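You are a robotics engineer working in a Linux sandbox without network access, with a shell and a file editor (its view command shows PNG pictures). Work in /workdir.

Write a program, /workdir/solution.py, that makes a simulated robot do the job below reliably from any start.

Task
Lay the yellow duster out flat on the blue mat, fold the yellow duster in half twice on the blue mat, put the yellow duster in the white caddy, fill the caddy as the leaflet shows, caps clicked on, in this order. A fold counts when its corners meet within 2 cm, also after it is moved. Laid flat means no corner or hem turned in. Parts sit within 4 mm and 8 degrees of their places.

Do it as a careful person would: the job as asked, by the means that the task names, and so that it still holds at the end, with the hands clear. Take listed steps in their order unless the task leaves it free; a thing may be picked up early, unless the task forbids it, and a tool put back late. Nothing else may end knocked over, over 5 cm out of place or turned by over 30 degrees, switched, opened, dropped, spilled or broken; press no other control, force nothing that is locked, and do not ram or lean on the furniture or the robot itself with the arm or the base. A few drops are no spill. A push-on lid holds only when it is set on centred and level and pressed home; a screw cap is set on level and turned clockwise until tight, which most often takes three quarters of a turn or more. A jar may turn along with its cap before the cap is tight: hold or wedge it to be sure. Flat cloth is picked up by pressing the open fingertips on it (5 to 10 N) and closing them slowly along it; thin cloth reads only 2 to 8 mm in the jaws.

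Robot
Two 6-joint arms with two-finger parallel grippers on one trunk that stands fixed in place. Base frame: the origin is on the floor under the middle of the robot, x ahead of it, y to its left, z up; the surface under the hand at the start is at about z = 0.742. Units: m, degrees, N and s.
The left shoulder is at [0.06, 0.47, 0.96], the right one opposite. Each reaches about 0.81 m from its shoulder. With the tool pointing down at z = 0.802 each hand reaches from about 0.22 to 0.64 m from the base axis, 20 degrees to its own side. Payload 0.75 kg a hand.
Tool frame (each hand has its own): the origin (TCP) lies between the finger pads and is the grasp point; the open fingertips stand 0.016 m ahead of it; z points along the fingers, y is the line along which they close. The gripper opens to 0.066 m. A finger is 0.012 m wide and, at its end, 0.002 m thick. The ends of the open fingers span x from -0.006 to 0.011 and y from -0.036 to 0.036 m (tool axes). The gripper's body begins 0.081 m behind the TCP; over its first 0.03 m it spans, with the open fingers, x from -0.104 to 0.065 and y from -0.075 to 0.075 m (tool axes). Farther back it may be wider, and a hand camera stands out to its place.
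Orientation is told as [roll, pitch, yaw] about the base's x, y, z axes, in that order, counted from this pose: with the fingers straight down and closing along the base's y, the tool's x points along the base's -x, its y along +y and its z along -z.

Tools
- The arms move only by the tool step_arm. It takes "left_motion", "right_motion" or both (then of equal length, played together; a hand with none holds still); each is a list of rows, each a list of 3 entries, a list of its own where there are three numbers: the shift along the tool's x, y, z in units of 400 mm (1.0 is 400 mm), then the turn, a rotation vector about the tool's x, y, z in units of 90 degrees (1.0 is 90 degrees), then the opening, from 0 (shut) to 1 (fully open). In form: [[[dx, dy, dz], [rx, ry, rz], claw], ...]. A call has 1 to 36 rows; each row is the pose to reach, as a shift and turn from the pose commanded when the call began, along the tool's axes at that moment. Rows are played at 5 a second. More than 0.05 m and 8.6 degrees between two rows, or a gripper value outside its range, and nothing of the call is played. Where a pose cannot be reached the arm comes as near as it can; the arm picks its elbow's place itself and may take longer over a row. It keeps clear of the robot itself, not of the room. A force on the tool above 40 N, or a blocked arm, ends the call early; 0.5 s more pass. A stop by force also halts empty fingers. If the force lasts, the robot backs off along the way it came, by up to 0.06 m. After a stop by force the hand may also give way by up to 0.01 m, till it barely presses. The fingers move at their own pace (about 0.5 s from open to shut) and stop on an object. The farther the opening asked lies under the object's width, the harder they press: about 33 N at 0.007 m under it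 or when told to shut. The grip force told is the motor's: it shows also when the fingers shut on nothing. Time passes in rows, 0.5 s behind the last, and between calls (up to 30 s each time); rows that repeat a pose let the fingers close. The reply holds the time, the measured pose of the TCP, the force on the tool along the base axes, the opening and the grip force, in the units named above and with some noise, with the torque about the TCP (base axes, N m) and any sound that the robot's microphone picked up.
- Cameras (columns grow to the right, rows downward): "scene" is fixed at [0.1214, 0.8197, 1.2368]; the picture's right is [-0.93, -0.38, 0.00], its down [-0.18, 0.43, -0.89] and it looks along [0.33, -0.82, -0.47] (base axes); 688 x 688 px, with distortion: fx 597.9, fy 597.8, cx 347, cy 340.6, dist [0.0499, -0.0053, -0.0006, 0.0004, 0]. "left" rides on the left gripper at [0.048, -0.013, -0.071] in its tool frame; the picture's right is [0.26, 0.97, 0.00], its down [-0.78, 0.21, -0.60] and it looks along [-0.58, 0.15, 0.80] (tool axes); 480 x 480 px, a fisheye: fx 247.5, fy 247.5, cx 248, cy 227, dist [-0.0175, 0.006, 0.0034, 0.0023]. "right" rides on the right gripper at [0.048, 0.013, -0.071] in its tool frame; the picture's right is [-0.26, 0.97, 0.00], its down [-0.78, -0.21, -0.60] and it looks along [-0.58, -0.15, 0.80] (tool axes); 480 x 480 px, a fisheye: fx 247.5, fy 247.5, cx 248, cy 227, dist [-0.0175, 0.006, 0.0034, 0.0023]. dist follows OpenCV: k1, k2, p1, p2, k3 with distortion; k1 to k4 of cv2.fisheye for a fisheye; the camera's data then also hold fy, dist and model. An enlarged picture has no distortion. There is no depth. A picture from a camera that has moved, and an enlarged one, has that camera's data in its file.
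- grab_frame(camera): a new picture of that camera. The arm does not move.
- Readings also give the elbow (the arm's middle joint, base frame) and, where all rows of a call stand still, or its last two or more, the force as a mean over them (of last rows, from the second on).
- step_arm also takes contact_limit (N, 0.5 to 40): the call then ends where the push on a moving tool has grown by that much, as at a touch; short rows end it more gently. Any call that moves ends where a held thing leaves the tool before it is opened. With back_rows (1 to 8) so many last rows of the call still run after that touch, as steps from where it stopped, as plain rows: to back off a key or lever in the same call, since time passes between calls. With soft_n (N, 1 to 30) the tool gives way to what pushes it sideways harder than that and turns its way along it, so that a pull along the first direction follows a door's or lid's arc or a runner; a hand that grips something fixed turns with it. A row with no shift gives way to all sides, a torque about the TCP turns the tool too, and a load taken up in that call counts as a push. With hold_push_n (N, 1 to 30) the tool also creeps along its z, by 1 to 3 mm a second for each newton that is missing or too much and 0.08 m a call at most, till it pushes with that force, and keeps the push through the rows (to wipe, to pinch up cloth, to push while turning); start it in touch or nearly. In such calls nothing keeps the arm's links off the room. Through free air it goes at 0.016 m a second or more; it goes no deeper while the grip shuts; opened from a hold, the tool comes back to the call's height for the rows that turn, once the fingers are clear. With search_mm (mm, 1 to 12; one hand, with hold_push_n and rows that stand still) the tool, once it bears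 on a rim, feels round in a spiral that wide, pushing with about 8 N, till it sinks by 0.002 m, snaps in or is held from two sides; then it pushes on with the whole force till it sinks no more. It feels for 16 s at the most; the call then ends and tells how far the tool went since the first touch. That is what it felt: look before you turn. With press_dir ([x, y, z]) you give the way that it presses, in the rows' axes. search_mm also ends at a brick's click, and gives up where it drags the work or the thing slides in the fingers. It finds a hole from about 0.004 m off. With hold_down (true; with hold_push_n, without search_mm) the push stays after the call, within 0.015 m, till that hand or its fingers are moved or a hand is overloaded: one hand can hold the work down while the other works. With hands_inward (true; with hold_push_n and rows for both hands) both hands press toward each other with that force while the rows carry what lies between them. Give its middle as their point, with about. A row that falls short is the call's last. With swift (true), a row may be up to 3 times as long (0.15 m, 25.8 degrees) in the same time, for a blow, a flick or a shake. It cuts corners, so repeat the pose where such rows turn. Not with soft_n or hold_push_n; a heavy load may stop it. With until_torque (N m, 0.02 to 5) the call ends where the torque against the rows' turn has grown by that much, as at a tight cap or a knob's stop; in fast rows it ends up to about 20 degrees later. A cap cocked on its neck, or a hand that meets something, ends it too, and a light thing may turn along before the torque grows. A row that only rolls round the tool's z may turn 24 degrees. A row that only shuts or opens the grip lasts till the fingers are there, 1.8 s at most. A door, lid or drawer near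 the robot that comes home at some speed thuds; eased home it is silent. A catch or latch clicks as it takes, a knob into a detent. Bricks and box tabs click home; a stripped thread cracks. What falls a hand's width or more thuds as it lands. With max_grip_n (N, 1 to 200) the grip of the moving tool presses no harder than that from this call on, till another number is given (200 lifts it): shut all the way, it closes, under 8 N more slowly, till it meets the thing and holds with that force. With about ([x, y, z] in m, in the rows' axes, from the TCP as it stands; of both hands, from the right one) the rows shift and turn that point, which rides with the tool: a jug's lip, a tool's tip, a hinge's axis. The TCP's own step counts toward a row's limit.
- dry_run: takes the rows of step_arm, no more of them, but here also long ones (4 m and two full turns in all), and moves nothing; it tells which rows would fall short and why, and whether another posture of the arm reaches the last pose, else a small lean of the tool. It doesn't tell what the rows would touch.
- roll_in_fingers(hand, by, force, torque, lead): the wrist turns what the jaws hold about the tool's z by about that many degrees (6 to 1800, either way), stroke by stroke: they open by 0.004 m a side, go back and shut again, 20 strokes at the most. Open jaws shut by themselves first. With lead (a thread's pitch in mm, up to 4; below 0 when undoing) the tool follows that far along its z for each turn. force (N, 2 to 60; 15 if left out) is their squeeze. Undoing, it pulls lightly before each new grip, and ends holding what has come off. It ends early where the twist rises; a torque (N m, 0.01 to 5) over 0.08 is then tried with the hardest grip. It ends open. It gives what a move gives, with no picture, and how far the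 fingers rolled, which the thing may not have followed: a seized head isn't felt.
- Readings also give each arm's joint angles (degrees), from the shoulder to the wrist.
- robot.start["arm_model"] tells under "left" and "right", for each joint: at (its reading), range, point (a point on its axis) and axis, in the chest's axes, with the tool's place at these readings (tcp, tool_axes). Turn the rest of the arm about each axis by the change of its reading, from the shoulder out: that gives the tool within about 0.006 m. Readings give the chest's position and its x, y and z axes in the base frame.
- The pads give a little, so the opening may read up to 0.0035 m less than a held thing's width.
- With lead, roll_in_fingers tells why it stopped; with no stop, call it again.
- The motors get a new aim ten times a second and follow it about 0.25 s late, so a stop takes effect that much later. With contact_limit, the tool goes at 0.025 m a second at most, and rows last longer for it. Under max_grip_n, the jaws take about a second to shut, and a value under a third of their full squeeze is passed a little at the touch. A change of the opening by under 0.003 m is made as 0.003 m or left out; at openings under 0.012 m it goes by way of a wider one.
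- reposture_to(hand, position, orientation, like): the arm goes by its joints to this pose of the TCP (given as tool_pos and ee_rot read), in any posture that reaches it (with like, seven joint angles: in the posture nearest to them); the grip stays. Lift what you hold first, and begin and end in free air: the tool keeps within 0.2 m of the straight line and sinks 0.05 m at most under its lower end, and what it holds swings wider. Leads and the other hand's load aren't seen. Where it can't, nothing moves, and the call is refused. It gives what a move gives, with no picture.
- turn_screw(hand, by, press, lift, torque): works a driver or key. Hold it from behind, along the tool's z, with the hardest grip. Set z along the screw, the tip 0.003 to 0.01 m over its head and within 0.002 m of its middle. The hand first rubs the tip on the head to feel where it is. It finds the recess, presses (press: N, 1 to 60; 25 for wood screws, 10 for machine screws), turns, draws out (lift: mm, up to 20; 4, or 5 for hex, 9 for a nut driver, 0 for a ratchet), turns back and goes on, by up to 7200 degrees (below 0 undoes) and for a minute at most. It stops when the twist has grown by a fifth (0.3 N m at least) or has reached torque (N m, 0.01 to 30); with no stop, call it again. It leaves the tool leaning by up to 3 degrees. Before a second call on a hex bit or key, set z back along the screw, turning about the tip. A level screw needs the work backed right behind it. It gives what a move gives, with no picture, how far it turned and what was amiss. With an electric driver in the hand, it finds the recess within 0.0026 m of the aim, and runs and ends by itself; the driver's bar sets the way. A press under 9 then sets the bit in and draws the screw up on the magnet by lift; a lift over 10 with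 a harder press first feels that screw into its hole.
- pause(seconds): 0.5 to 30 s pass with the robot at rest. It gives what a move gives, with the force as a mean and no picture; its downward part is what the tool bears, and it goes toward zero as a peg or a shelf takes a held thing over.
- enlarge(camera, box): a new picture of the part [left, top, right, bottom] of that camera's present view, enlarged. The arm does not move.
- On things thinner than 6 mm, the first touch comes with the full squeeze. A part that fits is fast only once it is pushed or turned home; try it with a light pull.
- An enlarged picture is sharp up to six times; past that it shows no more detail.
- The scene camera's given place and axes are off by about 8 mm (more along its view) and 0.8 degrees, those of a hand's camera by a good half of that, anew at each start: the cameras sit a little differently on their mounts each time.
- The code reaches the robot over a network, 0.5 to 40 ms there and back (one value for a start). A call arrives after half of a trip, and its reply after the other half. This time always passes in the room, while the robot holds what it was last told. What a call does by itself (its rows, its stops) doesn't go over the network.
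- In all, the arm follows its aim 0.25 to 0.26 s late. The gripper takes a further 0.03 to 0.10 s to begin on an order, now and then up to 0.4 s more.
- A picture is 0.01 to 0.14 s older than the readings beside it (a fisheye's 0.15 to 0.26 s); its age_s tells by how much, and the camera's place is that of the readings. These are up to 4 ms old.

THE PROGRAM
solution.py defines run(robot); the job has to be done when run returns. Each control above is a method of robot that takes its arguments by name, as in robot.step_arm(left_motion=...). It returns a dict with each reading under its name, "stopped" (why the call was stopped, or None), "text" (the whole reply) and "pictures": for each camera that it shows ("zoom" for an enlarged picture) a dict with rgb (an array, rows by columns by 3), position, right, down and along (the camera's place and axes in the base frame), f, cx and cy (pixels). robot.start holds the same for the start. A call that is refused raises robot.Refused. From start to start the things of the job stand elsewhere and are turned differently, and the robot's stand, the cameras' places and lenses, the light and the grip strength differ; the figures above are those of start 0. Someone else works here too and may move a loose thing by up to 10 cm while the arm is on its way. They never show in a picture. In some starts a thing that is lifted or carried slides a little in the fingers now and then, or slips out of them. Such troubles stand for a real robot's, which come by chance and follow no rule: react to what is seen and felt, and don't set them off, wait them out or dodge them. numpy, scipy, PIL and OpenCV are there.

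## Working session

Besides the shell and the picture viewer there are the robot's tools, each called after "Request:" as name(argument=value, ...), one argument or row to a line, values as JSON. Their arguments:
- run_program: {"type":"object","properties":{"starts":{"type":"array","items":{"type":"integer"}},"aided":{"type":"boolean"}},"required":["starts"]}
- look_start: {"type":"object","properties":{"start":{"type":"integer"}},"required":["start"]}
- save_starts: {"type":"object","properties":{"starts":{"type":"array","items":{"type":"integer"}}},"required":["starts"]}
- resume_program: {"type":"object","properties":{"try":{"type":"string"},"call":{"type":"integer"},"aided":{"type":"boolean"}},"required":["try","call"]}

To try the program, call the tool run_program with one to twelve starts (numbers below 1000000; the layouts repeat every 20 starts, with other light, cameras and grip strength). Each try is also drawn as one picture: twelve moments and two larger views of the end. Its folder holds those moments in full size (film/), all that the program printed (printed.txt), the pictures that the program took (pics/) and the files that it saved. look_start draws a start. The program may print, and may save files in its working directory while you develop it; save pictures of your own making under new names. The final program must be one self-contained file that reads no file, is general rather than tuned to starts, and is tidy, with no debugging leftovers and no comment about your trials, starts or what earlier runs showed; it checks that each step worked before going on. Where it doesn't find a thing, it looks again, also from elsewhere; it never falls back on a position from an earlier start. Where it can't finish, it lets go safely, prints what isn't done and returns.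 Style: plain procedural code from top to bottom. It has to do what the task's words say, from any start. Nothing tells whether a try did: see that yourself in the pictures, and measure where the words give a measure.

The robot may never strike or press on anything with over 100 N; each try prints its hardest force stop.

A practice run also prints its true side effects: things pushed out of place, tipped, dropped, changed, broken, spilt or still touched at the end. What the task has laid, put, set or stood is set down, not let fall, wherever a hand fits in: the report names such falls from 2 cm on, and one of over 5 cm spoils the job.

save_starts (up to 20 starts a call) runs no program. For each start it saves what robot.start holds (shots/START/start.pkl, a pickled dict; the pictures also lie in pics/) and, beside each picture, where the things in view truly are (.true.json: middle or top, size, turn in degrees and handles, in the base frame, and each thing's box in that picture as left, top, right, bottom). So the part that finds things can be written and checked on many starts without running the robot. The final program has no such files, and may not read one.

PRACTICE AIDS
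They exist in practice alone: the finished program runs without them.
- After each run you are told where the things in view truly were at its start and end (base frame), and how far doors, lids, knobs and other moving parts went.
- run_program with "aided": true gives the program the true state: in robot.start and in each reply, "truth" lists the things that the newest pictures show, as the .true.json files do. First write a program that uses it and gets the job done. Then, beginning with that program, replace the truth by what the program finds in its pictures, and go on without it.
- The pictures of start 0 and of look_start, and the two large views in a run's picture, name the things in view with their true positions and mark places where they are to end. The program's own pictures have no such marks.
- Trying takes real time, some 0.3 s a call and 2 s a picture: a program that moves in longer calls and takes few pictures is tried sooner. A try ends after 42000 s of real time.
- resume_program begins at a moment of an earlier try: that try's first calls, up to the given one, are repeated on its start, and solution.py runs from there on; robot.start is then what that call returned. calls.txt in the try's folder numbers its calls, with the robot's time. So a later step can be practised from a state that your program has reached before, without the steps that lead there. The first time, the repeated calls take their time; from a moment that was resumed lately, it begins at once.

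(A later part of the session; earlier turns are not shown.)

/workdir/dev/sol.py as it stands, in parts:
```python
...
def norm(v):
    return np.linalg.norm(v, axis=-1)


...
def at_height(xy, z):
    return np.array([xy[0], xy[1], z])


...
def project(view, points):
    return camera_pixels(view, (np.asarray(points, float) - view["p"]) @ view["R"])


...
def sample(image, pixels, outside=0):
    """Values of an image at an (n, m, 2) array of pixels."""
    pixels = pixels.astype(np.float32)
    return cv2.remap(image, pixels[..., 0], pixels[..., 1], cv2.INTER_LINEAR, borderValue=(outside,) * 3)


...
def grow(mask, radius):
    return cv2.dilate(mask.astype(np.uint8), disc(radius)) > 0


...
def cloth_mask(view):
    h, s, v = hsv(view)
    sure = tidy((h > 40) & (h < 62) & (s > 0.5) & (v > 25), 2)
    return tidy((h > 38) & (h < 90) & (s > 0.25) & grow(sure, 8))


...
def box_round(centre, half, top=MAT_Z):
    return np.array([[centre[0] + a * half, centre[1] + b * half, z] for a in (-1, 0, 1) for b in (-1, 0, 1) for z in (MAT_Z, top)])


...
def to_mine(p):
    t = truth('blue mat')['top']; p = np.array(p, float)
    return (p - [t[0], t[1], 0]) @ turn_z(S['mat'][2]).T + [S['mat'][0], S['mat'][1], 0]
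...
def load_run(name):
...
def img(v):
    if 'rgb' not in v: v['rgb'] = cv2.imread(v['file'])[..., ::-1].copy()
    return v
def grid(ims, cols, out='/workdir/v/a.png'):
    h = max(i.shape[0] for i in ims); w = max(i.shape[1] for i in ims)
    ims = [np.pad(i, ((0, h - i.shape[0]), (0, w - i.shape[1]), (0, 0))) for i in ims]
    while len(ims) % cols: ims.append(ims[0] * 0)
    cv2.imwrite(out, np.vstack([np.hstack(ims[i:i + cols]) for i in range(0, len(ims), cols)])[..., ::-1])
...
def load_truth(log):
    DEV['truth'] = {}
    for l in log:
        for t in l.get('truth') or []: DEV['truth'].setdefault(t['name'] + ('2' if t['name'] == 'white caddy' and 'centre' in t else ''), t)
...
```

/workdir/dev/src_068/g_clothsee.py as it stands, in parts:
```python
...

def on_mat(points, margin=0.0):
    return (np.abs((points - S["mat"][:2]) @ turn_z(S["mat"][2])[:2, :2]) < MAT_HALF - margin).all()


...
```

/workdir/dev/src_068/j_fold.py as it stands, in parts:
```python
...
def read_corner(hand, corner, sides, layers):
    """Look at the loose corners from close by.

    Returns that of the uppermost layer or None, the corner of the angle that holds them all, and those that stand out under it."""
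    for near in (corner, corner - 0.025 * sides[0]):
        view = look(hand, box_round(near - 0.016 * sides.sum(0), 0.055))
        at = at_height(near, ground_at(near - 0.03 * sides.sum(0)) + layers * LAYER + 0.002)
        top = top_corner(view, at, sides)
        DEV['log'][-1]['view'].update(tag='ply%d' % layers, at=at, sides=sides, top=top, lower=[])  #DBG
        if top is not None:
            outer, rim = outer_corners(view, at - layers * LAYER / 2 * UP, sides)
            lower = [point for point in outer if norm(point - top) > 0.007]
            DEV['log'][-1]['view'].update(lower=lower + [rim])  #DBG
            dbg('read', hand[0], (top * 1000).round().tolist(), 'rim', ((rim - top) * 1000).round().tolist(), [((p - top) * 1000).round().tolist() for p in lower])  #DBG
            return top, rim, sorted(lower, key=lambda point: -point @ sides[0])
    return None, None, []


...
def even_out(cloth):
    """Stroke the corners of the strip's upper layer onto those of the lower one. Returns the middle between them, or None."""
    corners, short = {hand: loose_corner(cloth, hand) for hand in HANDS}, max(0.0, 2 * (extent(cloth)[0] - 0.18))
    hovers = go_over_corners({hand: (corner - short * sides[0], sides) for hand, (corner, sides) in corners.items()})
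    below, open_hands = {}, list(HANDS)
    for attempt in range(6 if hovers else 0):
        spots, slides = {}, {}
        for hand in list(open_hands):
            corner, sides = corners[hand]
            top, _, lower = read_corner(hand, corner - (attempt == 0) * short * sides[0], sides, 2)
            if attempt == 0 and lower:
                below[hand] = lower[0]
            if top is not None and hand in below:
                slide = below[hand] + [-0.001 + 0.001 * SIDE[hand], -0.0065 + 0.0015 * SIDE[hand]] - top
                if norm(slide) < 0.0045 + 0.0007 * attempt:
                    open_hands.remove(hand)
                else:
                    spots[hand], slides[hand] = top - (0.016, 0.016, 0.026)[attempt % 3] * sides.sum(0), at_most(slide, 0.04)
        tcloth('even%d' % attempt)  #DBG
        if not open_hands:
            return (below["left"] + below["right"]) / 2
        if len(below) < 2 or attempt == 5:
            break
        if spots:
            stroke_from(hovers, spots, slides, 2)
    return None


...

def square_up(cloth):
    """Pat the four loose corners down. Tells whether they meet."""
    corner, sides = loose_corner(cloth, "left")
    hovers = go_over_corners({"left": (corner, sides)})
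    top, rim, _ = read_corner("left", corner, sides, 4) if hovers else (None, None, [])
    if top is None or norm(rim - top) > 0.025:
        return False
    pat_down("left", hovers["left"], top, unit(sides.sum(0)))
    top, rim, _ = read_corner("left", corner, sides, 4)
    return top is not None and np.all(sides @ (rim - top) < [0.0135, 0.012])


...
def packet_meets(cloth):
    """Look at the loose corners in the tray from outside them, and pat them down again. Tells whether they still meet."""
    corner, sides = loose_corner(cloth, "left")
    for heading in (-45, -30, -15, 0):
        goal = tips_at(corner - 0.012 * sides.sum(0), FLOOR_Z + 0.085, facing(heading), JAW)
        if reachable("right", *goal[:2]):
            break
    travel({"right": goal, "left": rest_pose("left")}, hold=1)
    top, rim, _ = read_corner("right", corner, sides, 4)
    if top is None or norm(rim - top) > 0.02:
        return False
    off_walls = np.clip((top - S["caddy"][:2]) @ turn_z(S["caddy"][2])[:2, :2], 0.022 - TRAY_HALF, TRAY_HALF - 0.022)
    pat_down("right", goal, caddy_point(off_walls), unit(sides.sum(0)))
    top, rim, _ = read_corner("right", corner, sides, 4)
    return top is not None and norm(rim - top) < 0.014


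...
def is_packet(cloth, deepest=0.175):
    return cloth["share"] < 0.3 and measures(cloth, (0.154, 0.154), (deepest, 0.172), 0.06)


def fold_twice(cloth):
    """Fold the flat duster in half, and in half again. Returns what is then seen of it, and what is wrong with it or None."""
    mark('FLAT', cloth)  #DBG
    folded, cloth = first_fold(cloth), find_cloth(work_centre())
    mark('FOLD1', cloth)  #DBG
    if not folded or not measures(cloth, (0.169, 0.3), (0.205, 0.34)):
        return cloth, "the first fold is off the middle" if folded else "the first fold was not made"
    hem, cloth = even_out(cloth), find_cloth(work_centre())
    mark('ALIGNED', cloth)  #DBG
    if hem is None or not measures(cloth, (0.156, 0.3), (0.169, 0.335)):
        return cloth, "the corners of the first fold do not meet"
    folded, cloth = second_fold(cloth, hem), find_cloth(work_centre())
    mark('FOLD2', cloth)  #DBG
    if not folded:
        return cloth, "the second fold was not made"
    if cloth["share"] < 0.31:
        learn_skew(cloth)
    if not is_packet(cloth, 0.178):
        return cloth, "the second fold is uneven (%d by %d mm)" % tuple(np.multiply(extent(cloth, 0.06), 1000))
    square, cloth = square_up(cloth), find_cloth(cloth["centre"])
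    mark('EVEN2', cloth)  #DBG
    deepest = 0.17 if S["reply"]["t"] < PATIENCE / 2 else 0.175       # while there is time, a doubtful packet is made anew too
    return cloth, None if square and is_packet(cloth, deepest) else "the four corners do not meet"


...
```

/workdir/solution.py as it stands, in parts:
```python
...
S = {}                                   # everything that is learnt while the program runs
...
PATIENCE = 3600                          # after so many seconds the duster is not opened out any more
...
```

View /workdir/v/curl_right.png

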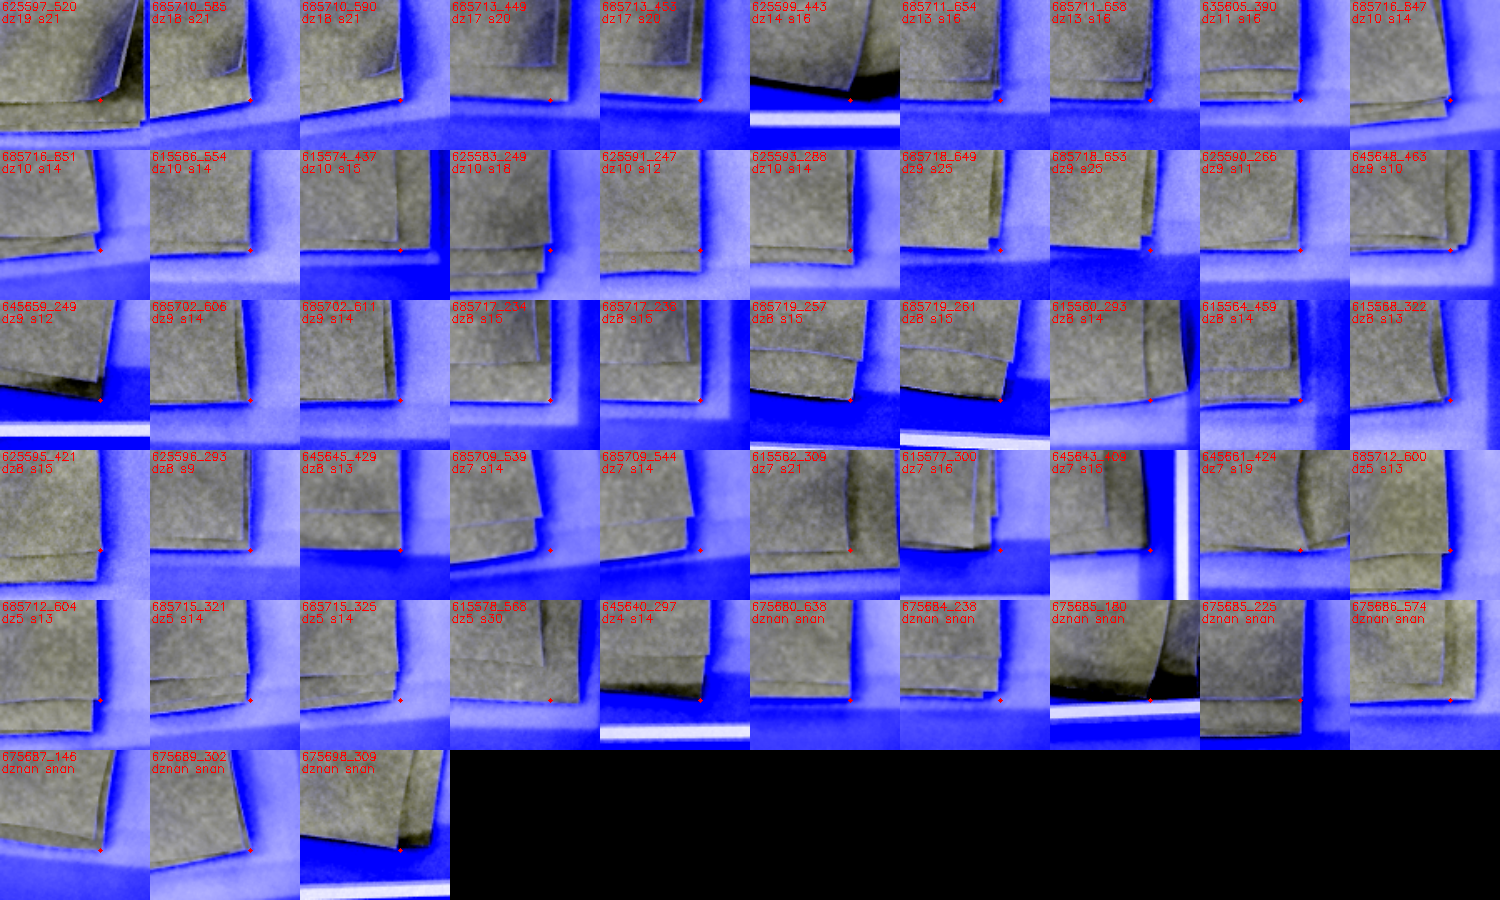

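```bash
cd /workdir && cat > dev/curl_stat.py <<'E'
import sys,pickle; sys.path.insert(0,'/workdir/dev')
import sol; from sol import *
out=pickle.load(open('dev/curl_aided.pkl','rb'))
SIDES=np.array([[-1.,0],[0,1.]])
def sheen(view, rim, sides, reach=0.024, k=9):
    steps = np.arange(-0.045, 0.005, 0.0005)
    plan = rim[:2] + steps[:, None, None] * sides[0] + steps[:, None] * sides[1]
    pixels = project(view, np.dstack([plan, np.full(plan.shape[:2], rim[2])]))
    rgb = sample(view["rgb"].astype(np.float32), pixels)
    inside = ~grow(sample(cloth_mask(view).astype(np.float32), pixels) < 0.5, 6)
    lin=rgb
    pale = ndimage.median_filter(lin[..., 2] / (lin[..., :2].mean(2) + 1), k)
    light = ndimage.median_filter(np.log(lin[..., :2].mean(2) + 5), k)
    tip = inside & (norm(plan - rim[:2]) < reach)
    return pale[tip].max() - np.median(pale[inside]), np.median(light[inside])-light[tip].min(), np.median(pale[inside]), pale[tip].max()/np.median(pale[inside])
for cam in ('right','left'):
    rows=[]
    for o in out:
        if o['cam']!=cam: continue
        rim=at_height(o['top']+o['rim']@SIDES,o['z'])
        try: rows.append((*sheen(o['view'],rim,SIDES),o['name'],o['dz'],o['s3'],o['s2']))
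        except ValueError: print('empty',o['name'])
    rows.sort(key=lambda r:-r[0])
    print(cam,len(rows))
    for i,r in enumerate(rows):
        if i<20 or r[5]>12.5: print('  %2d pale %.3f dark %.2f base %.2f ratio %.2f %s dz %.0f s3 %.1f s2 %.1f'%(i,*r))
E
python3 dev/curl_stat.py
```

```text
right 53
   0 pale 0.185 dark 0.30 base 0.31 ratio 1.59 0625597_520 dz 19 s3 21.1 s2 9.4
   1 pale 0.086 dark 0.16 base 0.31 ratio 1.28 0685710_585 dz 18 s3 20.6 s2 10.0
   2 pale 0.084 dark 0.16 base 0.31 ratio 1.27 0685710_590 dz 18 s3 20.6 s2 10.0
   3 pale 0.082 dark 0.18 base 0.31 ratio 1.27 0685713_449 dz 17 s3 20.4 s2 11.3
   4 pale 0.074 dark 0.18 base 0.30 ratio 1.24 0685713_453 dz 17 s3 20.4 s2 11.3
   5 pale 0.069 dark 0.12 base 0.26 ratio 1.27 0685711_658 dz 13 s3 16.2 s2 9.9
   6 pale 0.064 dark 0.55 base 0.33 ratio 1.20 0675685_180 dz nan s3 nan s2 nan
   7 pale 0.058 dark 0.67 base 0.36 ratio 1.16 0625599_443 dz 14 s3 16.3 s2 16.0
   8 pale 0.055 dark 0.14 base 0.26 ratio 1.21 0685711_654 dz 13 s3 16.2 s2 9.9
   9 pale 0.043 dark 0.11 base 0.31 ratio 1.14 0615564_459 dz 8 s3 13.9 s2 11.3
  10 pale 0.034 dark 0.07 base 0.28 ratio 1.12 0645648_463 dz 9 s3 9.5 s2 7.6
  11 pale 0.026 dark 0.07 base 0.29 ratio 1.09 0625593_288 dz 10 s3 14.3 s2 14.1
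  12 pale 0.025 dark 0.11 base 0.28 ratio 1.09 0645661_424 dz 7 s3 19.1 s2 17.8
  13 pale 0.021 dark 0.05 base 0.28 ratio 1.08 0615566_554 dz 10 s3 14.5 s2 10.4
  14 pale 0.021 dark 0.05 base 0.29 ratio 1.07 0625596_293 dz 8 s3 8.8 s2 5.8
  15 pale 0.020 dark 0.04 base 0.32 ratio 1.06 0625590_266 dz 9 s3 10.6 s2 9.2
  16 pale 0.017 dark 0.08 base 0.31 ratio 1.06 0635605_390 dz 11 s3 16.3 s2 12.0
  17 pale 0.017 dark 0.04 base 0.31 ratio 1.05 0685716_847 dz 10 s3 14.3 s2 10.2
  18 pale 0.017 dark 0.10 base 0.28 ratio 1.06 0675686_574 dz nan s3 nan s2 nan
  19 pale 0.016 dark 0.10 base 0.33 ratio 1.05 0675685_225 dz nan s3 nan s2 nan
left 87
   0 pale 0.216 dark 0.32 base 0.34 ratio 1.64 0625597_492 dz 20 s3 22.8 s2 12.0
   1 pale 0.202 dark 0.32 base 0.37 ratio 1.55 0625583_585 dz 15 s3 31.3 s2 28.5
   2 pale 0.180 dark 0.29 base 0.34 ratio 1.52 0625597_496 dz 19 s3 22.3 s2 12.0
   3 pale 0.175 dark 0.28 base 0.36 ratio 1.48 0625583_590 dz 11 s3 30.9 s2 28.9
   4 pale 0.145 dark 0.07 base 0.33 ratio 1.44 0635618_455 dz 13 s3 29.8 s2 28.2
   5 pale 0.110 dark 0.11 base 0.33 ratio 1.33 0645665_244 dz 12 s3 21.6 s2 20.1
   6 pale 0.094 dark 0.10 base 0.33 ratio 1.28 0645665_248 dz 11 s3 21.3 s2 20.1
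   7 pale 0.090 dark 0.28 base 0.37 ratio 1.25 0625599_410 dz 14 s3 20.0 s2 14.3
   8 pale 0.081 dark 0.29 base 0.36 ratio 1.22 0625599_414 dz 13 s3 19.3 s2 14.3
   9 pale 0.080 dark 0.16 base 0.32 ratio 1.25 0635609_581 dz 13 s3 20.9 s2 20.9
  10 pale 0.058 dark 0.23 base 0.31 ratio 1.19 0615568_297 dz 7 s3 14.5 s2 13.2
  11 pale 0.058 dark 0.18 base 0.34 ratio 1.17 0645661_396 dz 10 s3 18.2 s2 16.8
  12 pale 0.053 dark 0.25 base 0.31 ratio 1.17 0615568_293 dz 7 s3 14.5 s2 13.2
  13 pale 0.047 dark 0.17 base 0.34 ratio 1.14 0625591_218 dz 12 s3 15.7 s2 15.6
  14 pale 0.047 dark 0.25 base 0.31 ratio 1.15 0615572_250 dz 14 s3 27.2 s2 26.0
  15 pale 0.045 dark 0.25 base 0.35 ratio 1.13 0635612_334 dz 13 s3 20.3 s2 17.1
  16 pale 0.040 dark 0.16 base 0.33 ratio 1.12 0625597_218 dz 10 s3 21.6 s2 21.6
  17 pale 0.036 dark 0.22 base 0.30 ratio 1.12 0615564_430 dz 7 s3 15.8 s2 14.2
  18 pale 0.036 dark 0.15 base 0.36 ratio 1.10 0625590_237 dz 9 s3 14.4 s2 14.2
  19 pale 0.035 dark 0.09 base 0.31 ratio 1.11 0615574_408 dz 11 s3 15.0 s2 12.7
  27 pale 0.030 dark 0.20 base 0.32 ratio 1.09 0615566_289 dz 14 s3 17.1 s2 11.2
  28 pale 0.030 dark 0.17 base 0.35 ratio 1.09 0645652_427 dz 13 s3 28.3 s2 28.3
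  41 pale 0.019 dark 0.05 base 0.32 ratio 1.06 0635622_350 dz 15 s3 29.7 s2 25.6
```

```bash
cd /workdir && cat dev/ed.py && cp -r src dev/src_068b && PYTHONPATH=$PYTHONPATH:dev python3 - <<'E'
import re
def sub(f,a,b):
    s=open('src/'+f).read(); assert s.count(a)==1,(f,a,s.count(a)); open('src/'+f,'w').write(s.replace(a,b))
sub('g_clothsee.py','''def on_mat(points, margin=0.0):''','''def sheen_at(view, corner, sides):
    """How much paler the duster is about a corner than farther in. A tip that curls up is seen at a flat angle, and looks pale."""
    steps = np.arange(-0.045, 0.005, 0.0005)
    plan = corner[:2] + steps[:, None, None] * sides[0] + steps[:, None] * sides[1]
    pixels = project(view, np.dstack([plan, np.full(plan.shape[:2], corner[2])]))
    rgb, inside = sample(view["rgb"].astype(np.float32), pixels), ~grow(sample(cloth_mask(view).astype(np.float32), pixels) < 0.5, 6)
    pale, tip = ndimage.median_filter(rgb[..., 2] / (rgb[..., :2].mean(2) + 1), 9), inside & (norm(plan - corner[:2]) < 0.024)
    return pale[tip].max() - np.median(pale[inside]) if tip.any() else 0.0


def on_mat(points, margin=0.0):''')
sub('j_fold.py','''    Returns that of the uppermost layer or None, the corner of the angle that holds them all, and those that stand out under it."""''',
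'''    Returns that of the uppermost layer or None, the corner of the angle that holds them all, those that stand out under it,
    and whether it curls up."""''')
sub('j_fold.py','''            return top, rim, sorted(lower, key=lambda point: -point @ sides[0])
    return None, None, []''','''            return top, rim, sorted(lower, key=lambda point: -point @ sides[0]), sheen_at(view, at_height(rim, at[2]), sides) > 0.065
    return None, None, [], False''')
sub('j_fold.py','top, _, lower = read_corner(','top, _, lower, _ = read_corner(')
sub('j_fold.py','''    top, rim, _ = read_corner("left", corner, sides, 4) if hovers else (None, None, [])''','''    top, rim = read_corner("left", corner, sides, 4)[:2] if hovers else (None, None)''')
sub('j_fold.py','''    top, rim, _ = read_corner("left", corner, sides, 4)
    return top is not None and np.all(sides @ (rim - top) < [0.0135, 0.012])''','''    top, rim, _, curled = read_corner("left", corner, sides, 4)
    return top is not None and np.all(sides @ (rim - top) < [0.0135, 0.012]) and not (curled and time_to_spare())''')
sub('j_fold.py','''    top, rim, _ = read_corner("right", corner, sides, 4)
    if top is None or''','''    top, rim = read_corner("right", corner, sides, 4)[:2]
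    if top is None or''')
sub('j_fold.py','''    top, rim, _ = read_corner("right", corner, sides, 4)
    return top is not None and norm(rim - top) < 0.014''','''    top, rim, _, curled = read_corner("right", corner, sides, 4)
    return top is not None and norm(rim - top) < 0.014 and not (curled and time_to_spare())''')
sub('j_fold.py','''    deepest = 0.17 if S["reply"]["t"] < PATIENCE / 2 else 0.175       # while there is time, a doubtful packet is made anew too
    return cloth, None if square and is_packet(cloth, deepest) else''','''    return cloth, None if square and is_packet(cloth, 0.17 if time_to_spare() else 0.175) else''')
sub('j_fold.py','''def square_up(cloth):''','''def time_to_spare():
    """While there is time, a packet that is only doubtful is made anew too."""
    return S["reply"]["t"] < 0.7 * PATIENCE


def square_up(cloth):''')
E
python3 build.py && python3 dev/lint.py solution.py; grep -n "read_corner" dev/*.py | grep -v "^dev/\(final\|tested\|sol\)" | head; cat build.py; cat dev/smoke.py | head -60
```

```text
def sub(f,a,b,n=1):
    f='/workdir/src/'+f if '/' not in f else f
    s=open(f).read(); assert s.count(a)>=1,(f,a); open(f,'w').write(s.replace(a,b) if n==0 else s.replace(a,b,n))
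def cut(f,a,b,new):
    f='/workdir/src/'+f if '/' not in f else f
    s=open(f).read(); i=s.index(a); j=s.index(b,i) if b else len(s); open(f,'w').write(s[:i]+new+s[j:])
dev/m16.py:14:    sol.read_corner=rc
dev/m17.py:15:    sol.read_corner=rc
import sys, glob
# build.py [experiment.py]: concatenates src/*.py (+ devtools + experiment) into solution.py
code=''.join(open(f).read() for f in sorted(glob.glob('/workdir/src/*.py')))
lib=code+open('/workdir/dev/devtools.py').read()
open('/workdir/dev/sol.py','w').write(lib)
if len(sys.argv)>1: code=lib+'\n'+open(sys.argv[1]).read()+'\ndef run(robot):\n    dev_run(robot, body)\n'
else:
    import re
    code=re.sub(r'(?m)^.*#DBG\n','',code).rstrip()+'\n'
compile(code,'solution.py','exec')
open('/workdir/solution.py','w').write(code)
# runs the FINAL build's cloth code on a kinematic stand-in with recorded pictures, to catch exceptions
import sys,random; sys.path.insert(0,'/workdir/dev'); sys.path.insert(0,'/workdir')
import sol, solution as F, numpy as np, cv2
log,vs=sol.load_run(sys.argv[1]); S=F.S; S.update(sol.S); S['stowed']=set(); S.setdefault('crease aside',0.003); S['parts']={}
ply=[v for v in vs if v.get('tag')]
def send(rows,**o):
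    S['reply']['t']+=1
    for h,r in rows.items():
        p,R,op=r[-1]; S['command'][h]=(p,R); S['joints'][h]=F.inverse(h,p,R,S['joints'][h]); S['reply'][h+'_grip_width']=op if op>0 else random.choice([0,0.0021,0.0021,0.0035,0.005]); S['reply'][h+'_grip_force']=16
F.send=send; F.command_for=lambda h,q: F.forward(h,q)[:2]; F.find_track=lambda h: S['adrift'].discard(h)
def look(cam,around=None):
    c=np.mean(around,0)[:2] if around is not None else S['mat'][:2]
    v=min(random.sample(ply,min(len(ply),12)),key=lambda v:F.norm(F.on_plane(v,[[240,240]],0.742)[0,:2]-c))
    return dict(sol.img(v))
F.look=look
def rect(c,a,b):
    k=np.array([c+[-a,-b],c+[a,-b],c+[a,b],c+[-a,b]]); cells=np.zeros(F.PLAN.shape[:2],np.uint8); cv2.fillPoly(cells,[np.round((k-F.PLAN[0,0])/F.CELL)[:,::-1].astype(np.int32)],1)
    o=F.outline_of(cells); return dict(corners=k,box=k,centre=c,outline=o,tips=F.outline_tips(o),share=cells.sum()*(F.CELL/F.SIDE_LENGTH)**2)
c=F.work_centre(); sq=rect(c,.157,.157); st=rect(c-[.03,0],.088,.157); st2=rect(c-[.03,0],.08,.157)
F.margin_at_=F.margin_at
F.margin_at=lambda h,n,i:(F.margin_at_(h,n,i)[0]*0+n,random.choice([0,.008]))
F.even_out_=F.even_out; F.even_out=lambda cl:(F.even_out_(cl),c-[.11,0])[1]
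F.has_cloth_=F.has_cloth
for k in range(int(sys.argv[2])):
    pk=rect(c+[-.03,.02],random.choice([.081,.086,.091]),.08); seq=[st,st2,pk,pk]+[rect(S['caddy'][:2],.08,.08)]*4
    F.find_cloth=lambda *a: seq.pop(0); F.find_caddy=lambda:None
    ff=F.first_fold; F.first_fold=lambda cl:ff(cl) or True
    cl,flaw=F.fold_twice(sq); F.first_fold=ff
    F.learn_skew(pk); F.square_up(pk)
    print(flaw, '|', F.into_tray(pk)[1], round(float(S['crease aside']),4))
F.smooth(rect(c,.148,.148)); print(F.spread_toward(sq,0), F.best_pair(st,False,1) is not None, F.fetch(st,np.array([1,0]),0)); F.survey_pose('left',c); F.withdraw()
print(len(F.spots_beside_mat('blower',[sol.img(vs[0])],c)))
```

```bash
cd /workdir && python3 - <<'E'
import glob,os,cv2,numpy as np
fs=sorted(glob.glob('runs/068_start5702/pics/*.png'),key=lambda f:int(os.path.basename(f).split('_')[0]))
print([os.path.basename(f) for f in fs[-26:]])
ims=[]
for f in fs[-24:-16]:
    im=cv2.imread(f); im=cv2.resize(im,(400,400)); cv2.putText(im,os.path.basename(f),(2,12),0,.45,(255,255,255),1); ims.append(im)
cv2.imwrite('v/a.png',np.vstack([np.hstack(ims[:4]),np.hstack(ims[4:])]))
E
```

```text
['781_left.png', '783_left.png', '785_zoom.png', '792_zoom.png', '797_zoom.png', '800_zoom.png', '802_left.png', '804_left.png', '806_left.png', '808_zoom.png', '810_left.png', '812_left.png', '814_left.png', '816_zoom.png', '818_left.png', '820_left.png', '822_left.png', '824_zoom.png', '826_left.png', '828_left.png', '830_left.png', '832_zoom.png', '834_left.png', '837_left.png', '839_left.png', '841_zoom.png']
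```

View /workdir/v/a.png

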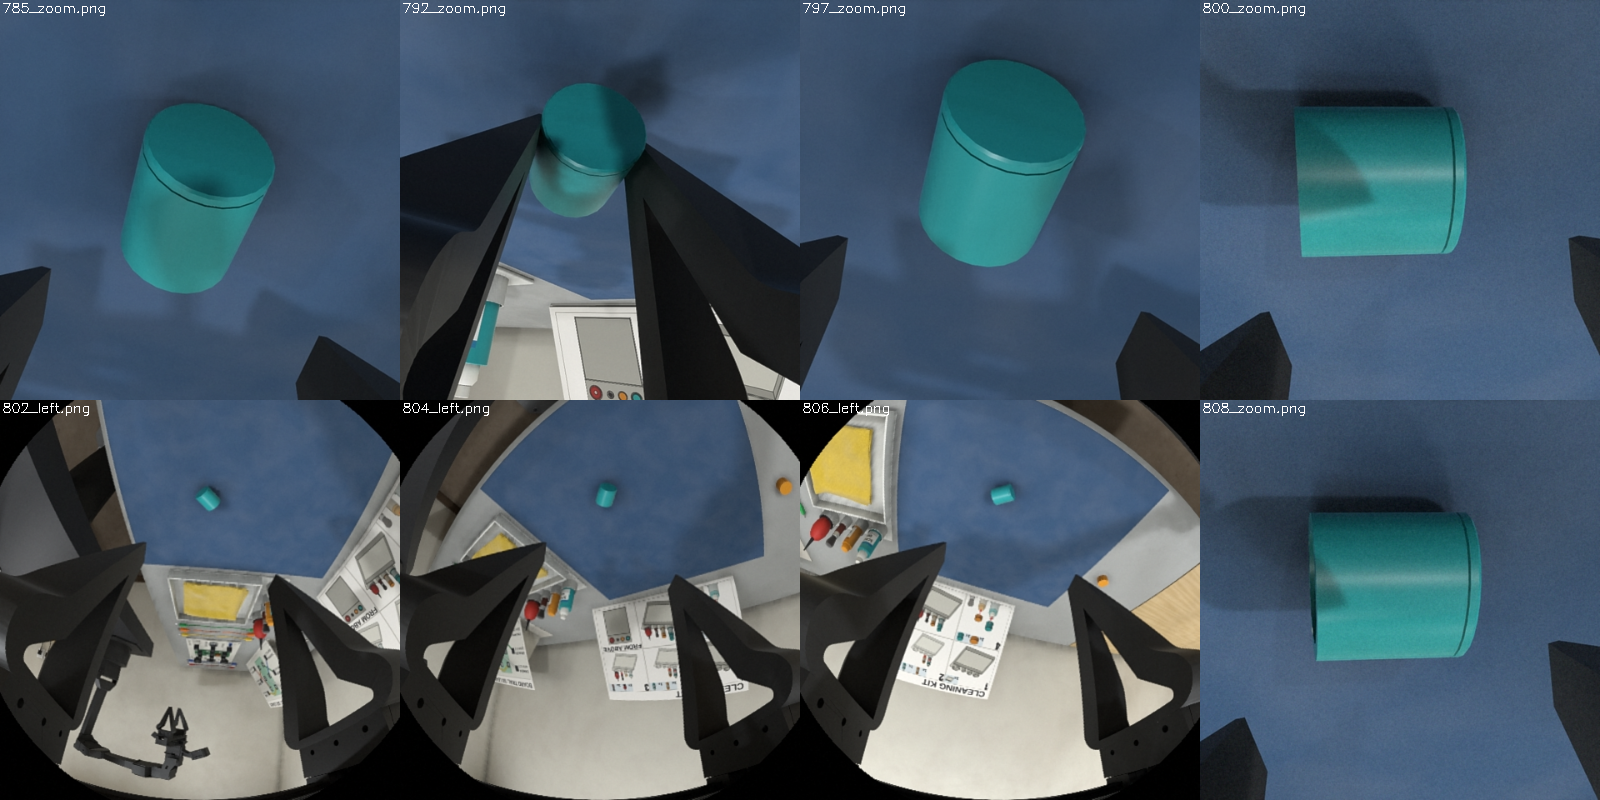

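```bash
cd /workdir && d=runs/068_start5702; wc -l $d/calls.txt; tail -85 $d/calls.txt | head -52 | cut -c1-160 | paste - - ; for n in 785 792 797 800 808; do cat $d/pics/${n}_zoom.json; echo; done; cat $d/printed.txt; sed -n 1,200p dev/devtools.py | grep -n "^def " ; grep -n "def dev_run" -A42 dev/devtools.py
```

```text
782 runs/068_start5702/calls.txt
698 1103.3 s grab_frame	699 1103.3 s enlarge
700 1105.9 s step_arm	701 1108.1 s step_arm
702 1108.1 s grab_frame	703 1109.5 s step_arm
704 1110.5 s step_arm	705 1112.4 s step_arm
706 1112.5 s enlarge	707 1112.5 s enlarge
708 1117.8 s step_arm	709 1117.8 s enlarge
710 1119.4 s step_arm	711 1120.2 s step_arm
712 1122.1 s step_arm	713 1127.0 s step_arm
714 1128.2 s step_arm	715 1129.7 s step_arm
716 1130.8 s step_arm	717 1131.6 s reposture_to
718 1132.3 s step_arm	719 1133.1 s reposture_to
720 1135.7 s step_arm	721 1135.7 s grab_frame
722 1138.3 s step_arm	723 1138.3 s grab_frame
724 1141.0 s step_arm	725 1141.0 s grab_frame
726 1144.3 s step_arm	727 1144.3 s enlarge
728 1145.9 s step_arm	729 1146.7 s step_arm
730 1147.4 s step_arm	731 1148.2 s step_arm
732 1150.2 s step_arm	733 1152.4 s step_arm
734 1152.5 s enlarge	735 1153.4 s step_arm
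736 1154.9 s step_arm	737 1156.1 s step_arm
738 1157.6 s step_arm	739 1157.7 s enlarge
740 1162.1 s step_arm	741 1162.2 s enlarge
742 1166.7 s step_arm	743 1166.7 s grab_frame
744 1169.3 s step_arm	745 1169.4 s grab_frame
746 1172.0 s step_arm	747 1172.0 s grab_frame
748 1176.1 s step_arm	749 1176.2 s enlarge
{"position": [0.3737, 0.2471, 0.8577], "right": [0.3476, 0.9328, -0.0948], "down": [0.5109, -0.1037, 0.8533], "along": [0.7862, -0.345, -0.5126], "f": 703.2, "cx": 200.6, "cy": 470.8, "age_s": 0.221}
{"position": [0.3479, 0.1356, 0.8241], "right": [0.5689, 0.817, -0.0942], "down": [0.4755, -0.2333, 0.8482], "along": [0.6711, -0.5274, -0.5212], "f": 416.7, "cx": 212.8, "cy": 215.3, "age_s": 0.217}
{"position": [0.3362, 0.149, 0.8565], "right": [0.5718, 0.8129, -0.1102], "down": [0.4756, -0.219, 0.8519], "along": [0.6685, -0.5396, -0.5118], "f": 768.3, "cx": 209.8, "cy": 447.6, "age_s": 0.233}
{"position": [0.3318, 0.0217, 0.8569], "right": [-0.7321, 0.6734, 0.1028], "down": [0.3685, 0.2647, 0.8911], "along": [0.573, 0.6902, -0.442], "f": 789.7, "cx": 226.2, "cy": 489.0, "age_s": 0.176}
{"position": [0.3362, 0.0162, 0.8576], "right": [-0.7295, 0.6763, 0.1028], "down": [0.369, 0.2624, 0.8917], "along": [0.576, 0.6883, -0.441], "f": 789.1, "cx": 199.2, "cy": 495.7, "age_s": 0.193}
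Beginning anew after 310 s: the four corners do not meet.
Beginning anew after 681 s: the second fold was not made.
Stopped: the bottle cap is not in its place. Not in place: bottle cap, tube cap.
6:def dbg(*a):
9:def start_no():
26:def truth(name): return DEV['truth'][name]
28:def look(camera, around=None):
34:def state(): return {k: v for k, v in S.items() if k not in ('robot', 'tables')}
35:def checkpoint(name):
37:def restore(robot, path):
39:def dev_run(robot, body):
52:def to_mine(p):
55:def true_corners(): return to_mine(truth('yellow duster')['own_corners'])
56:def tcloth(tag=''):
58:def load_run(name):
67:def img(v):
70:def grid(ims, cols, out='/workdir/v/a.png'):
75:def true_parts():
79:def plan_image(cloth, marks=(), half=0.25, n=330, centre=None):
91:def tgaps():
94:def snap(cloth, marks=(), tag=''):
105:def off_truth(name, place):
109:def load_truth(log):
113:def true_off(name):
122:def peek(hand, tag, half=0.04, scene=True):
130:def variant():
133:def saved_cloth(path): return pickle.load(open('/workdir/runs/'+path,'rb'))
134:def mark(tag, cloth=None):
146:def round_variant(r): return {}
39:def dev_run(robot, body):
40-    spy = Spy(robot)
41-    DEV['truth'] = {t['name'] + ('2' if t['name'] == 'white caddy' and 'centre' in t else ''): t for t in robot.start.get('truth') or []}
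42-    try: body(spy)
43-    except Exception:
44-        dbg(traceback.format_exc()); print(traceback.format_exc().strip().split("\n")[-1])
45-    finally:
46-        for e in DEV['log']:
47-            if 'view' in e:
48-                live = e['view'].pop('_live')
49-                if live is not None: e['view'].update(p=live['p'], R=live['R'])
50-        dbg('wall', round(time.time() - DEV['t0']))
51-        pickle.dump((DEV['log'], state()), open('log.pkl', 'wb'))
52-def to_mine(p):
53-    t = truth('blue mat')['top']; p = np.array(p, float)
54-    return (p - [t[0], t[1], 0]) @ turn_z(S['mat'][2]).T + [S['mat'][0], S['mat'][1], 0]
55-def true_corners(): return to_mine(truth('yellow duster')['own_corners'])
56-def tcloth(tag=''):
57-    if 'yellow duster' in DEV.get('truth', {}): dbg('T', tag, *tgaps(), ((true_corners() - [0, 0, MAT_Z]) * 1000).round().astype(int).tolist())
58-def load_run(name):
59-    import glob
60-    d = glob.glob('/workdir/runs/' + name)[0]
61-    log, st = pickle.load(open(d + '/log.pkl', 'rb')); S.clear(); S.update(st); S.setdefault('adrift', set()); S['tables'] = {}
62-    files = [f for f in sorted(glob.glob(d + '/pics/*.png'), key=lambda f: int(os.path.basename(f).split('_')[0])) if not os.path.basename(f).startswith('000')]
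63-    es = [e for e in log if 'view' in e]
64-    files = files[len(files) - len(es):] if len(files) > len(es) else files
65-    for e, f in zip(es, files): e['view']['file'] = f; e['view']['truth'] = e.get('truth')
66-    return log, [e['view'] for e in es]
67-def img(v):
68-    if 'rgb' not in v: v['rgb'] = cv2.imread(v['file'])[..., ::-1].copy()
69-    return v
70-def grid(ims, cols, out='/workdir/v/a.png'):
71-    h = max(i.shape[0] for i in ims); w = max(i.shape[1] for i in ims)
72-    ims = [np.pad(i, ((0, h - i.shape[0]), (0, w - i.shape[1]), (0, 0))) for i in ims]
73-    while len(ims) % cols: ims.append(ims[0] * 0)
74-    cv2.imwrite(out, np.vstack([np.hstack(ims[i:i + cols]) for i in range(0, len(ims), cols)])[..., ::-1])
75-def true_parts():
76-    for n, t in [('bottle', 'screen mist bottle'), ('tube', 'swab tube'), ('brush', 'lens brush'), ('blower', 'air blower'), ('bottle cap', 'bottle cap'), ('tube cap', 'tube cap')]:
77-        if t in DEV['truth']: S['parts'][n] = (at_height(to_mine(truth(t)['centre']), 0.74), UP)
78-    m = truth('blue mat')['top']; S['caddy'] = np.r_[to_mine([m[0] - .047, m[1] - .335, 0])[:2], S['mat'][2]]
79-def plan_image(cloth, marks=(), half=0.25, n=330, centre=None):
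80-    c = cloth['centre'] if centre is None else centre
81-    xs = c[0] + np.linspace(half, -half, n); ys = c[1] + np.linspace(half, -half, n)
```

```bash
cd /workdir && cat > dev/stat57.py <<'E'
import glob,pickle,sys,numpy as np
TN=['screen mist bottle','swab tube','lens brush','air blower','bottle cap','tube cap']
n=0
for f in sorted(glob.glob('runs/05*/log.pkl')+glob.glob('runs/04[6-9]*/log.pkl')+glob.glob('runs/06[456]*/log.pkl')):
    try: log,st=pickle.load(open(f,'rb'))
    except Exception as e: continue
    told=set(); slips=[]
    for e in log:
        if e.get('stopped') and ('slip' in str(e['stopped']) or 'left the' in str(e['stopped']) or 'held' in str(e['stopped'])): slips.append(round(e['t']))
        for t in e.get('truth') or []:
            if t['name'] in TN and t['name'] not in told and (t.get('tilt') or 0)>70:
                told.add(t['name']); print(f[5:18],'FELL',t,'t',round(e['t']))
    if st.get('stowed'):
        n+=1
        if slips: print(f[5:18],'slips',slips,len(st['stowed']))
print(n)
E
time python3 dev/stat57.py; sed -n 1,38p dev/devtools.py
```

```text
064_start5640 slips [138, 356] 6
064_start5641 FELL {'name': 'swab tube', 'centre': [0.472, -0.062, 0.761], 'size': [0.026, 0.026, 0.082], 'yaw': 110.0, 'tilt': 101, 'foot_top_z': [0.739, 0.782]} t 1155
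064_start5641 FELL {'name': 'tube cap', 'centre': [0.421, -0.049, 0.756], 'size': [0.027, 0.027, 0.015], 'yaw': 154.0, 'tilt': 92, 'foot_top_z': [0.737, 0.774]} t 1155
064_start5641 slips [76, 119, 360, 396, 540, 612, 679, 1155] 5
064_start5642 slips [536] 2
064_start5643 slips [229] 6
064_start5645 slips [354] 6
064_start5648 slips [211, 580] 6
064_start5652 FELL {'name': 'swab tube', 'centre': [0.353, 0.112, 0.756], 'size': [0.026, 0.026, 0.082], 'yaw': 51.0, 'tilt': 91, 'foot_top_z': [0.737, 0.775]} t 800
064_start5652 slips [337, 352, 465] 1
064_start5657 slips [220, 317, 432] 6
064_start5658 slips [538] 2
064_start5659 slips [163] 6
064_start5661 slips [618] 6
064_start5665 FELL {'name': 'lens brush', 'centre': [0.382, 0.134, 0.755], 'size': [0.022, 0.022, 0.086], 'yaw': -150.0, 'tilt': 93, 'foot_top_z': [0.739, 0.771]} t 1010
064_start5665 slips [79, 392] 2
065_start5663 FELL {'name': 'tube cap', 'centre': [0.795, -0.187, 0.754], 'size': [0.027, 0.027, 0.015], 'yaw': -78.0, 'tilt': 90, 'foot_top_z': [0.735, 0.773]} t 423
065_start5663 slips [423] 5
065_start5679 FELL {'name': 'swab tube', 'centre': [0.722, -0.26, 0.753], 'size': [0.026, 0.026, 0.082], 'yaw': 123.0, 'tilt': 90, 'foot_top_z': [0.738, 0.768]} t 443
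065_start5679 FELL {'name': 'tube cap', 'centre': [0.755, -0.239, 0.753], 'size': [0.027, 0.027, 0.015], 'yaw': 123.0, 'tilt': 90, 'foot_top_z': [0.734, 0.772]} t 443
065_start5679 slips [439] 6
35

# ================= development only =================
import os, pickle, time, json, traceback
np.set_printoptions(precision=4, suppress=True, linewidth=170)
DEV = dict(log=[], t0=time.time(), n=0)
def dbg(*a):
    with open('dbg.txt', 'a') as f:
        print('[%d %.0fs]' % (DEV['n'], S['reply']['t'] if 'reply' in S else 0), *a, file=f)
def start_no():
    return int(os.getcwd().split('start')[-1].split('_')[0])
class Spy:
    def __init__(s, robot): s.r = robot; s.start = robot.start; s.Refused = robot.Refused
    def __getattr__(s, name):
        def call(**kw):
            r = getattr(s.r, name)(**kw)
            DEV['n'] += 1
            if r.get('truth'): DEV['truth'] = {**DEV.get('truth', {}), **{t['name'] + ('2' if t['name'] == 'white caddy' and 'centre' in t else ''): t for t in r['truth']}}
            e = {k: v for k, v in r.items() if k not in ('pictures',)}
            e.update(n=DEV['n'], wall=time.time() - DEV['t0'], call=name, kw=kw, aim=dict(S.get('aim', {})), command=dict(S.get('command', {})))
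            DEV['log'].append(e)
            if r.get('stopped'): dbg('STOP', r['stopped'])
            for k in r:
                if 'sound' in k or 'heard' in k: dbg('SOUND', k, r[k])
            return r
        return call
def truth(name): return DEV['truth'][name]
_look = look
def look(camera, around=None):
    v = _look(camera, around)
    v['n'] = DEV['n']
    DEV['log'][-1]['view'] = {k: x for k, x in v.items() if k != 'rgb'}
    DEV['log'][-1]['view']['_live'] = v if 'mat' not in S else None
    return v
def state(): return {k: v for k, v in S.items() if k not in ('robot', 'tables')}
def checkpoint(name):
    pickle.dump((DEV['n'], state()), open('ck_%s.pkl' % name, 'wb')); dbg('CHECKPOINT', name, DEV['n'])
def restore(robot, path):
    n, st = pickle.load(open(path, 'rb')); S.clear(); S.update(st); S['robot'] = robot; DEV['n'] = n; S.setdefault('adrift', set()); S['tables'] = {}
real	0m2.313s
user	0m2.159s
sys	0m0.149s
```

```bash
cd /workdir && python3 - <<'E'
import sys; sys.path.insert(0,'dev')
import sol; from sol import *
ims=[]
def crop(v,c,half):
    px=project(v,box_round(c[:2],half,c[2]+half)); a=np.clip(px.min(0),0,470).astype(int); b=np.clip(px.max(0),10,480).astype(int)
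    return cv2.resize(img(v)['rgb'][a[1]:b[1],a[0]:b[0]],(300,300))
for run,tn,cond,half in (('064_start5652','swab tube',1,.06),('064_start5665','lens brush',1,.06),('065_start5663','tube cap',1,.04),('066_start5643','tube cap',0,.03),('066_start5648','bottle cap',0,.03)):
    log,vs=load_run(run); load_truth(log)
    c=[(v,t) for v in vs for t in v.get('truth') or [] if t['name']==tn and v['camera']!='scene' and ((t.get('tilt') or 0)>70)==bool(cond)]
    c.sort(key=lambda vt:-vt[0]['f']/norm(vt[0]['p']-vt[1]['centre']))
    print(run,len(c),[(os.path.basename(v['file']),round(v['f']/norm(v['p']-t['centre']))) for v,t in c[:8]])
    for v,t in c[:2] if cond else c[2:4]:
        try: ims.append(crop(v,to_mine(t['centre']),half))
        except Exception as e: print(e)
grid(ims,5)
E
sed -n 100,124p solution.py; sed -n 153,177p solution.py; sed -n 341,362p solution.py; grep -n "def mat_mask" -A4 solution.py; grep -n "def box_round" -A3 solution.py
```

```text
064_start5652 16 [('572_zoom.png', 4032), ('574_zoom.png', 2872), ('588_left.png', 844), ('607_left.png', 786), ('578_left.png', 772), ('576_left.png', 757), ('609_left.png', 731), ('602_right.png', 698)]
064_start5665 22 [('733_zoom.png', 3346), ('792_zoom.png', 2977), ('740_zoom.png', 2964), ('765_zoom.png', 2963), ('803_zoom.png', 2958), ('752_zoom.png', 2953), ('778_zoom.png', 2948), ('816_zoom.png', 2918)]
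065_start5663 2 [('380_zoom.png', 2996), ('381_zoom.png', 2282)]
066_start5643 100 [('310_zoom.png', 7116), ('296_zoom.png', 6795), ('308_zoom.png', 6639), ('332_zoom.png', 6320), ('249_zoom.png', 5755), ('301_zoom.png', 5310), ('132_zoom.png', 3492), ('172_zoom.png', 3328)]
066_start5648 83 [('280_zoom.png', 5797), ('216_zoom.png', 5544), ('213_zoom.png', 5175), ('234_zoom.png', 5098), ('200_zoom.png', 4781), ('208_zoom.png', 4177), ('233_zoom.png', 3643), ('279_zoom.png', 3455)]
def inverse(hand, p, R, near=None):
    """Joint angles (radians) for a tool pose, in the wrist posture nearest to near."""
    s = -SIDE[hand]
    w = p - 0.2 * R[:, 2] - S["shoulder"][hand]
    yaw, out, d = np.arctan2(w[1], w[0]), np.hypot(w[0], w[1]), norm(w)
    upper, lower, crank = np.hypot(0.06, 0.3), 0.3, np.arctan2(0.06, 0.3)
    at_shoulder = np.arccos(np.clip((upper ** 2 + d ** 2 - lower ** 2) / (2 * upper * d), -1, 1))
    at_elbow = np.arccos(np.clip((upper ** 2 + lower ** 2 - d ** 2) / (2 * upper * lower), -1, 1))
    q2, q3 = np.arctan2(out, w[2]) - at_shoulder - crank, np.pi - at_elbow + crank
    M = (rotvec([0, 0, yaw]) @ rotvec([0, q2 + q3 - np.pi / 2, 0])).T @ R @ FLANGE.T
    roll, pitch = np.arctan2(M[1, 0], -M[2, 0]), np.arccos(np.clip(M[0, 0], -1, 1))
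    twist = np.arctan2(M[0, 1], M[0, 2])
    both = wrap(np.array([[s * yaw, q2, q3, s * roll, pitch, s * twist],
                          [s * yaw, q2, q3, s * roll + np.pi, -pitch, s * twist + np.pi]]), 2 * np.pi)
    return both[np.argmin(np.abs(both[:, 3] - (0 if near is None else near[3])))]


def reachable(hand, p, R, margin=0.0):
    d = norm(p - 0.2 * R[:, 2] - S["shoulder"][hand])
    q = np.degrees(inverse(hand, p, R))
    return (0.16 < d < ARM_SPAN - margin and q[1] - np.degrees(S["offset"][hand][1]) < 69 - 200 * margin
            and 8 < q[4] < 120 and abs(q[5]) < 165 and abs(q[3]) < 80)


def least_tilt(hand, points, heading, most=45, margin=0.012, least=0):
def hand_balls(p, R, opening):
    """Balls (x, y, z, radius) that fill out a hand."""
    half = opening / 2
    local = np.array([[0.002, half + 0.003, 0.008, 0.009], [0.002, half + 0.009, -0.012, 0.014], [0.0, half + 0.016, -0.036, 0.021],
                      [0.0, half + 0.018, -0.064, 0.024], [0.0, 0.05, -0.10, 0.032]])
    local = np.vstack([local, local * [1, -1, 1, 1],
                       [[0.05, 0, -0.082, 0.026], [0, 0, -0.105, 0.04], [0, 0, -0.15, 0.04], [0, 0, -0.2, 0.04],
                        [-0.05, 0, -0.135, 0.025], [-0.088, 0, -0.122, 0.036]]])
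    return np.c_[p + local[:, :3] @ R.T, local[:, 3]]


def finger_points(p, R, opening):
    """Points along the edges of the slim ends of the two fingers."""
    tip = np.array([[0.008, 0, 0.016], [0.008, 0.003, 0.016], [-0.004, 0, 0.016], [-0.004, 0.003, 0.016]])
    knee = np.array([[0.012, 0, -0.014], [0.012, 0.023, -0.014], [-0.015, 0, -0.014], [-0.015, 0.012, -0.014]])
    finger = np.linspace(tip, knee, 6).reshape(-1, 3) + [0, opening / 2, 0]
    return p + np.vstack([finger, finger * [1, -1, 1]]) @ R.T


def fine_balls(p, R, opening):
    """Like hand_balls, with the ends of the fingers traced closely."""
    points, balls = finger_points(p, R, opening), hand_balls(p, R, opening)
    return np.vstack([np.c_[points, np.zeros(len(points))], balls[balls[:, 3] > 0.02]])


def move(goals, step=0.042, turn=7.2, hold=0, **options):
    """Move hands along straight lines through waypoints (position, axes, opening); None keeps a value."""
    ways = {}
    for hand, points in goals.items():
        ways[hand] = [S["aim"][hand]]
        for point in points if isinstance(points, list) else [points]:
            point = tuple(point) + (None,) * (3 - len(point))
            ways[hand].append(tuple(old if new is None else new for old, new in zip(ways[hand][-1], point)))
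    legs = max(len(way) for way in ways.values()) - 1
    for way in ways.values():
        way += [way[-1]] * (legs + 1 - len(way))
    lengths = [max(max(stride(w[i], w[i + 1], step, turn), abs(w[i + 1][2] - w[i][2]) / 0.03, 1e-3)
                   for w in ways.values()) for i in range(legs)]
    ends = np.cumsum([0] + lengths)
    count = int(np.ceil(ends[-1] + (1.0 if ends[-1] > 1 else 0)))
    pace = np.minimum(1, np.minimum(np.arange(count) + 0.7, (count - np.arange(count) - 0.5) / 1.3))
    marks = np.interp(np.cumsum(pace) / pace.sum() * ends[-1], ends, np.arange(legs + 1))
    paths = {hand: [blend(way[min(int(m), legs - 1)], way[min(int(m), legs - 1) + 1], m - min(int(m), legs - 1))
                    for m in marks] for hand, way in ways.items()}
    return follow(paths, hold, **options)


523:def mat_mask(view):
524-    h, s, v = hsv(view)
525-    return tidy((h > 196) & (h < 244) & (s > 0.27) & (v > 45))
526-
527-
881:def box_round(centre, half, top=MAT_Z):
882-    return np.array([[centre[0] + a * half, centre[1] + b * half, z] for a in (-1, 0, 1) for b in (-1, 0, 1) for z in (MAT_Z, top)])
883-
884-
```

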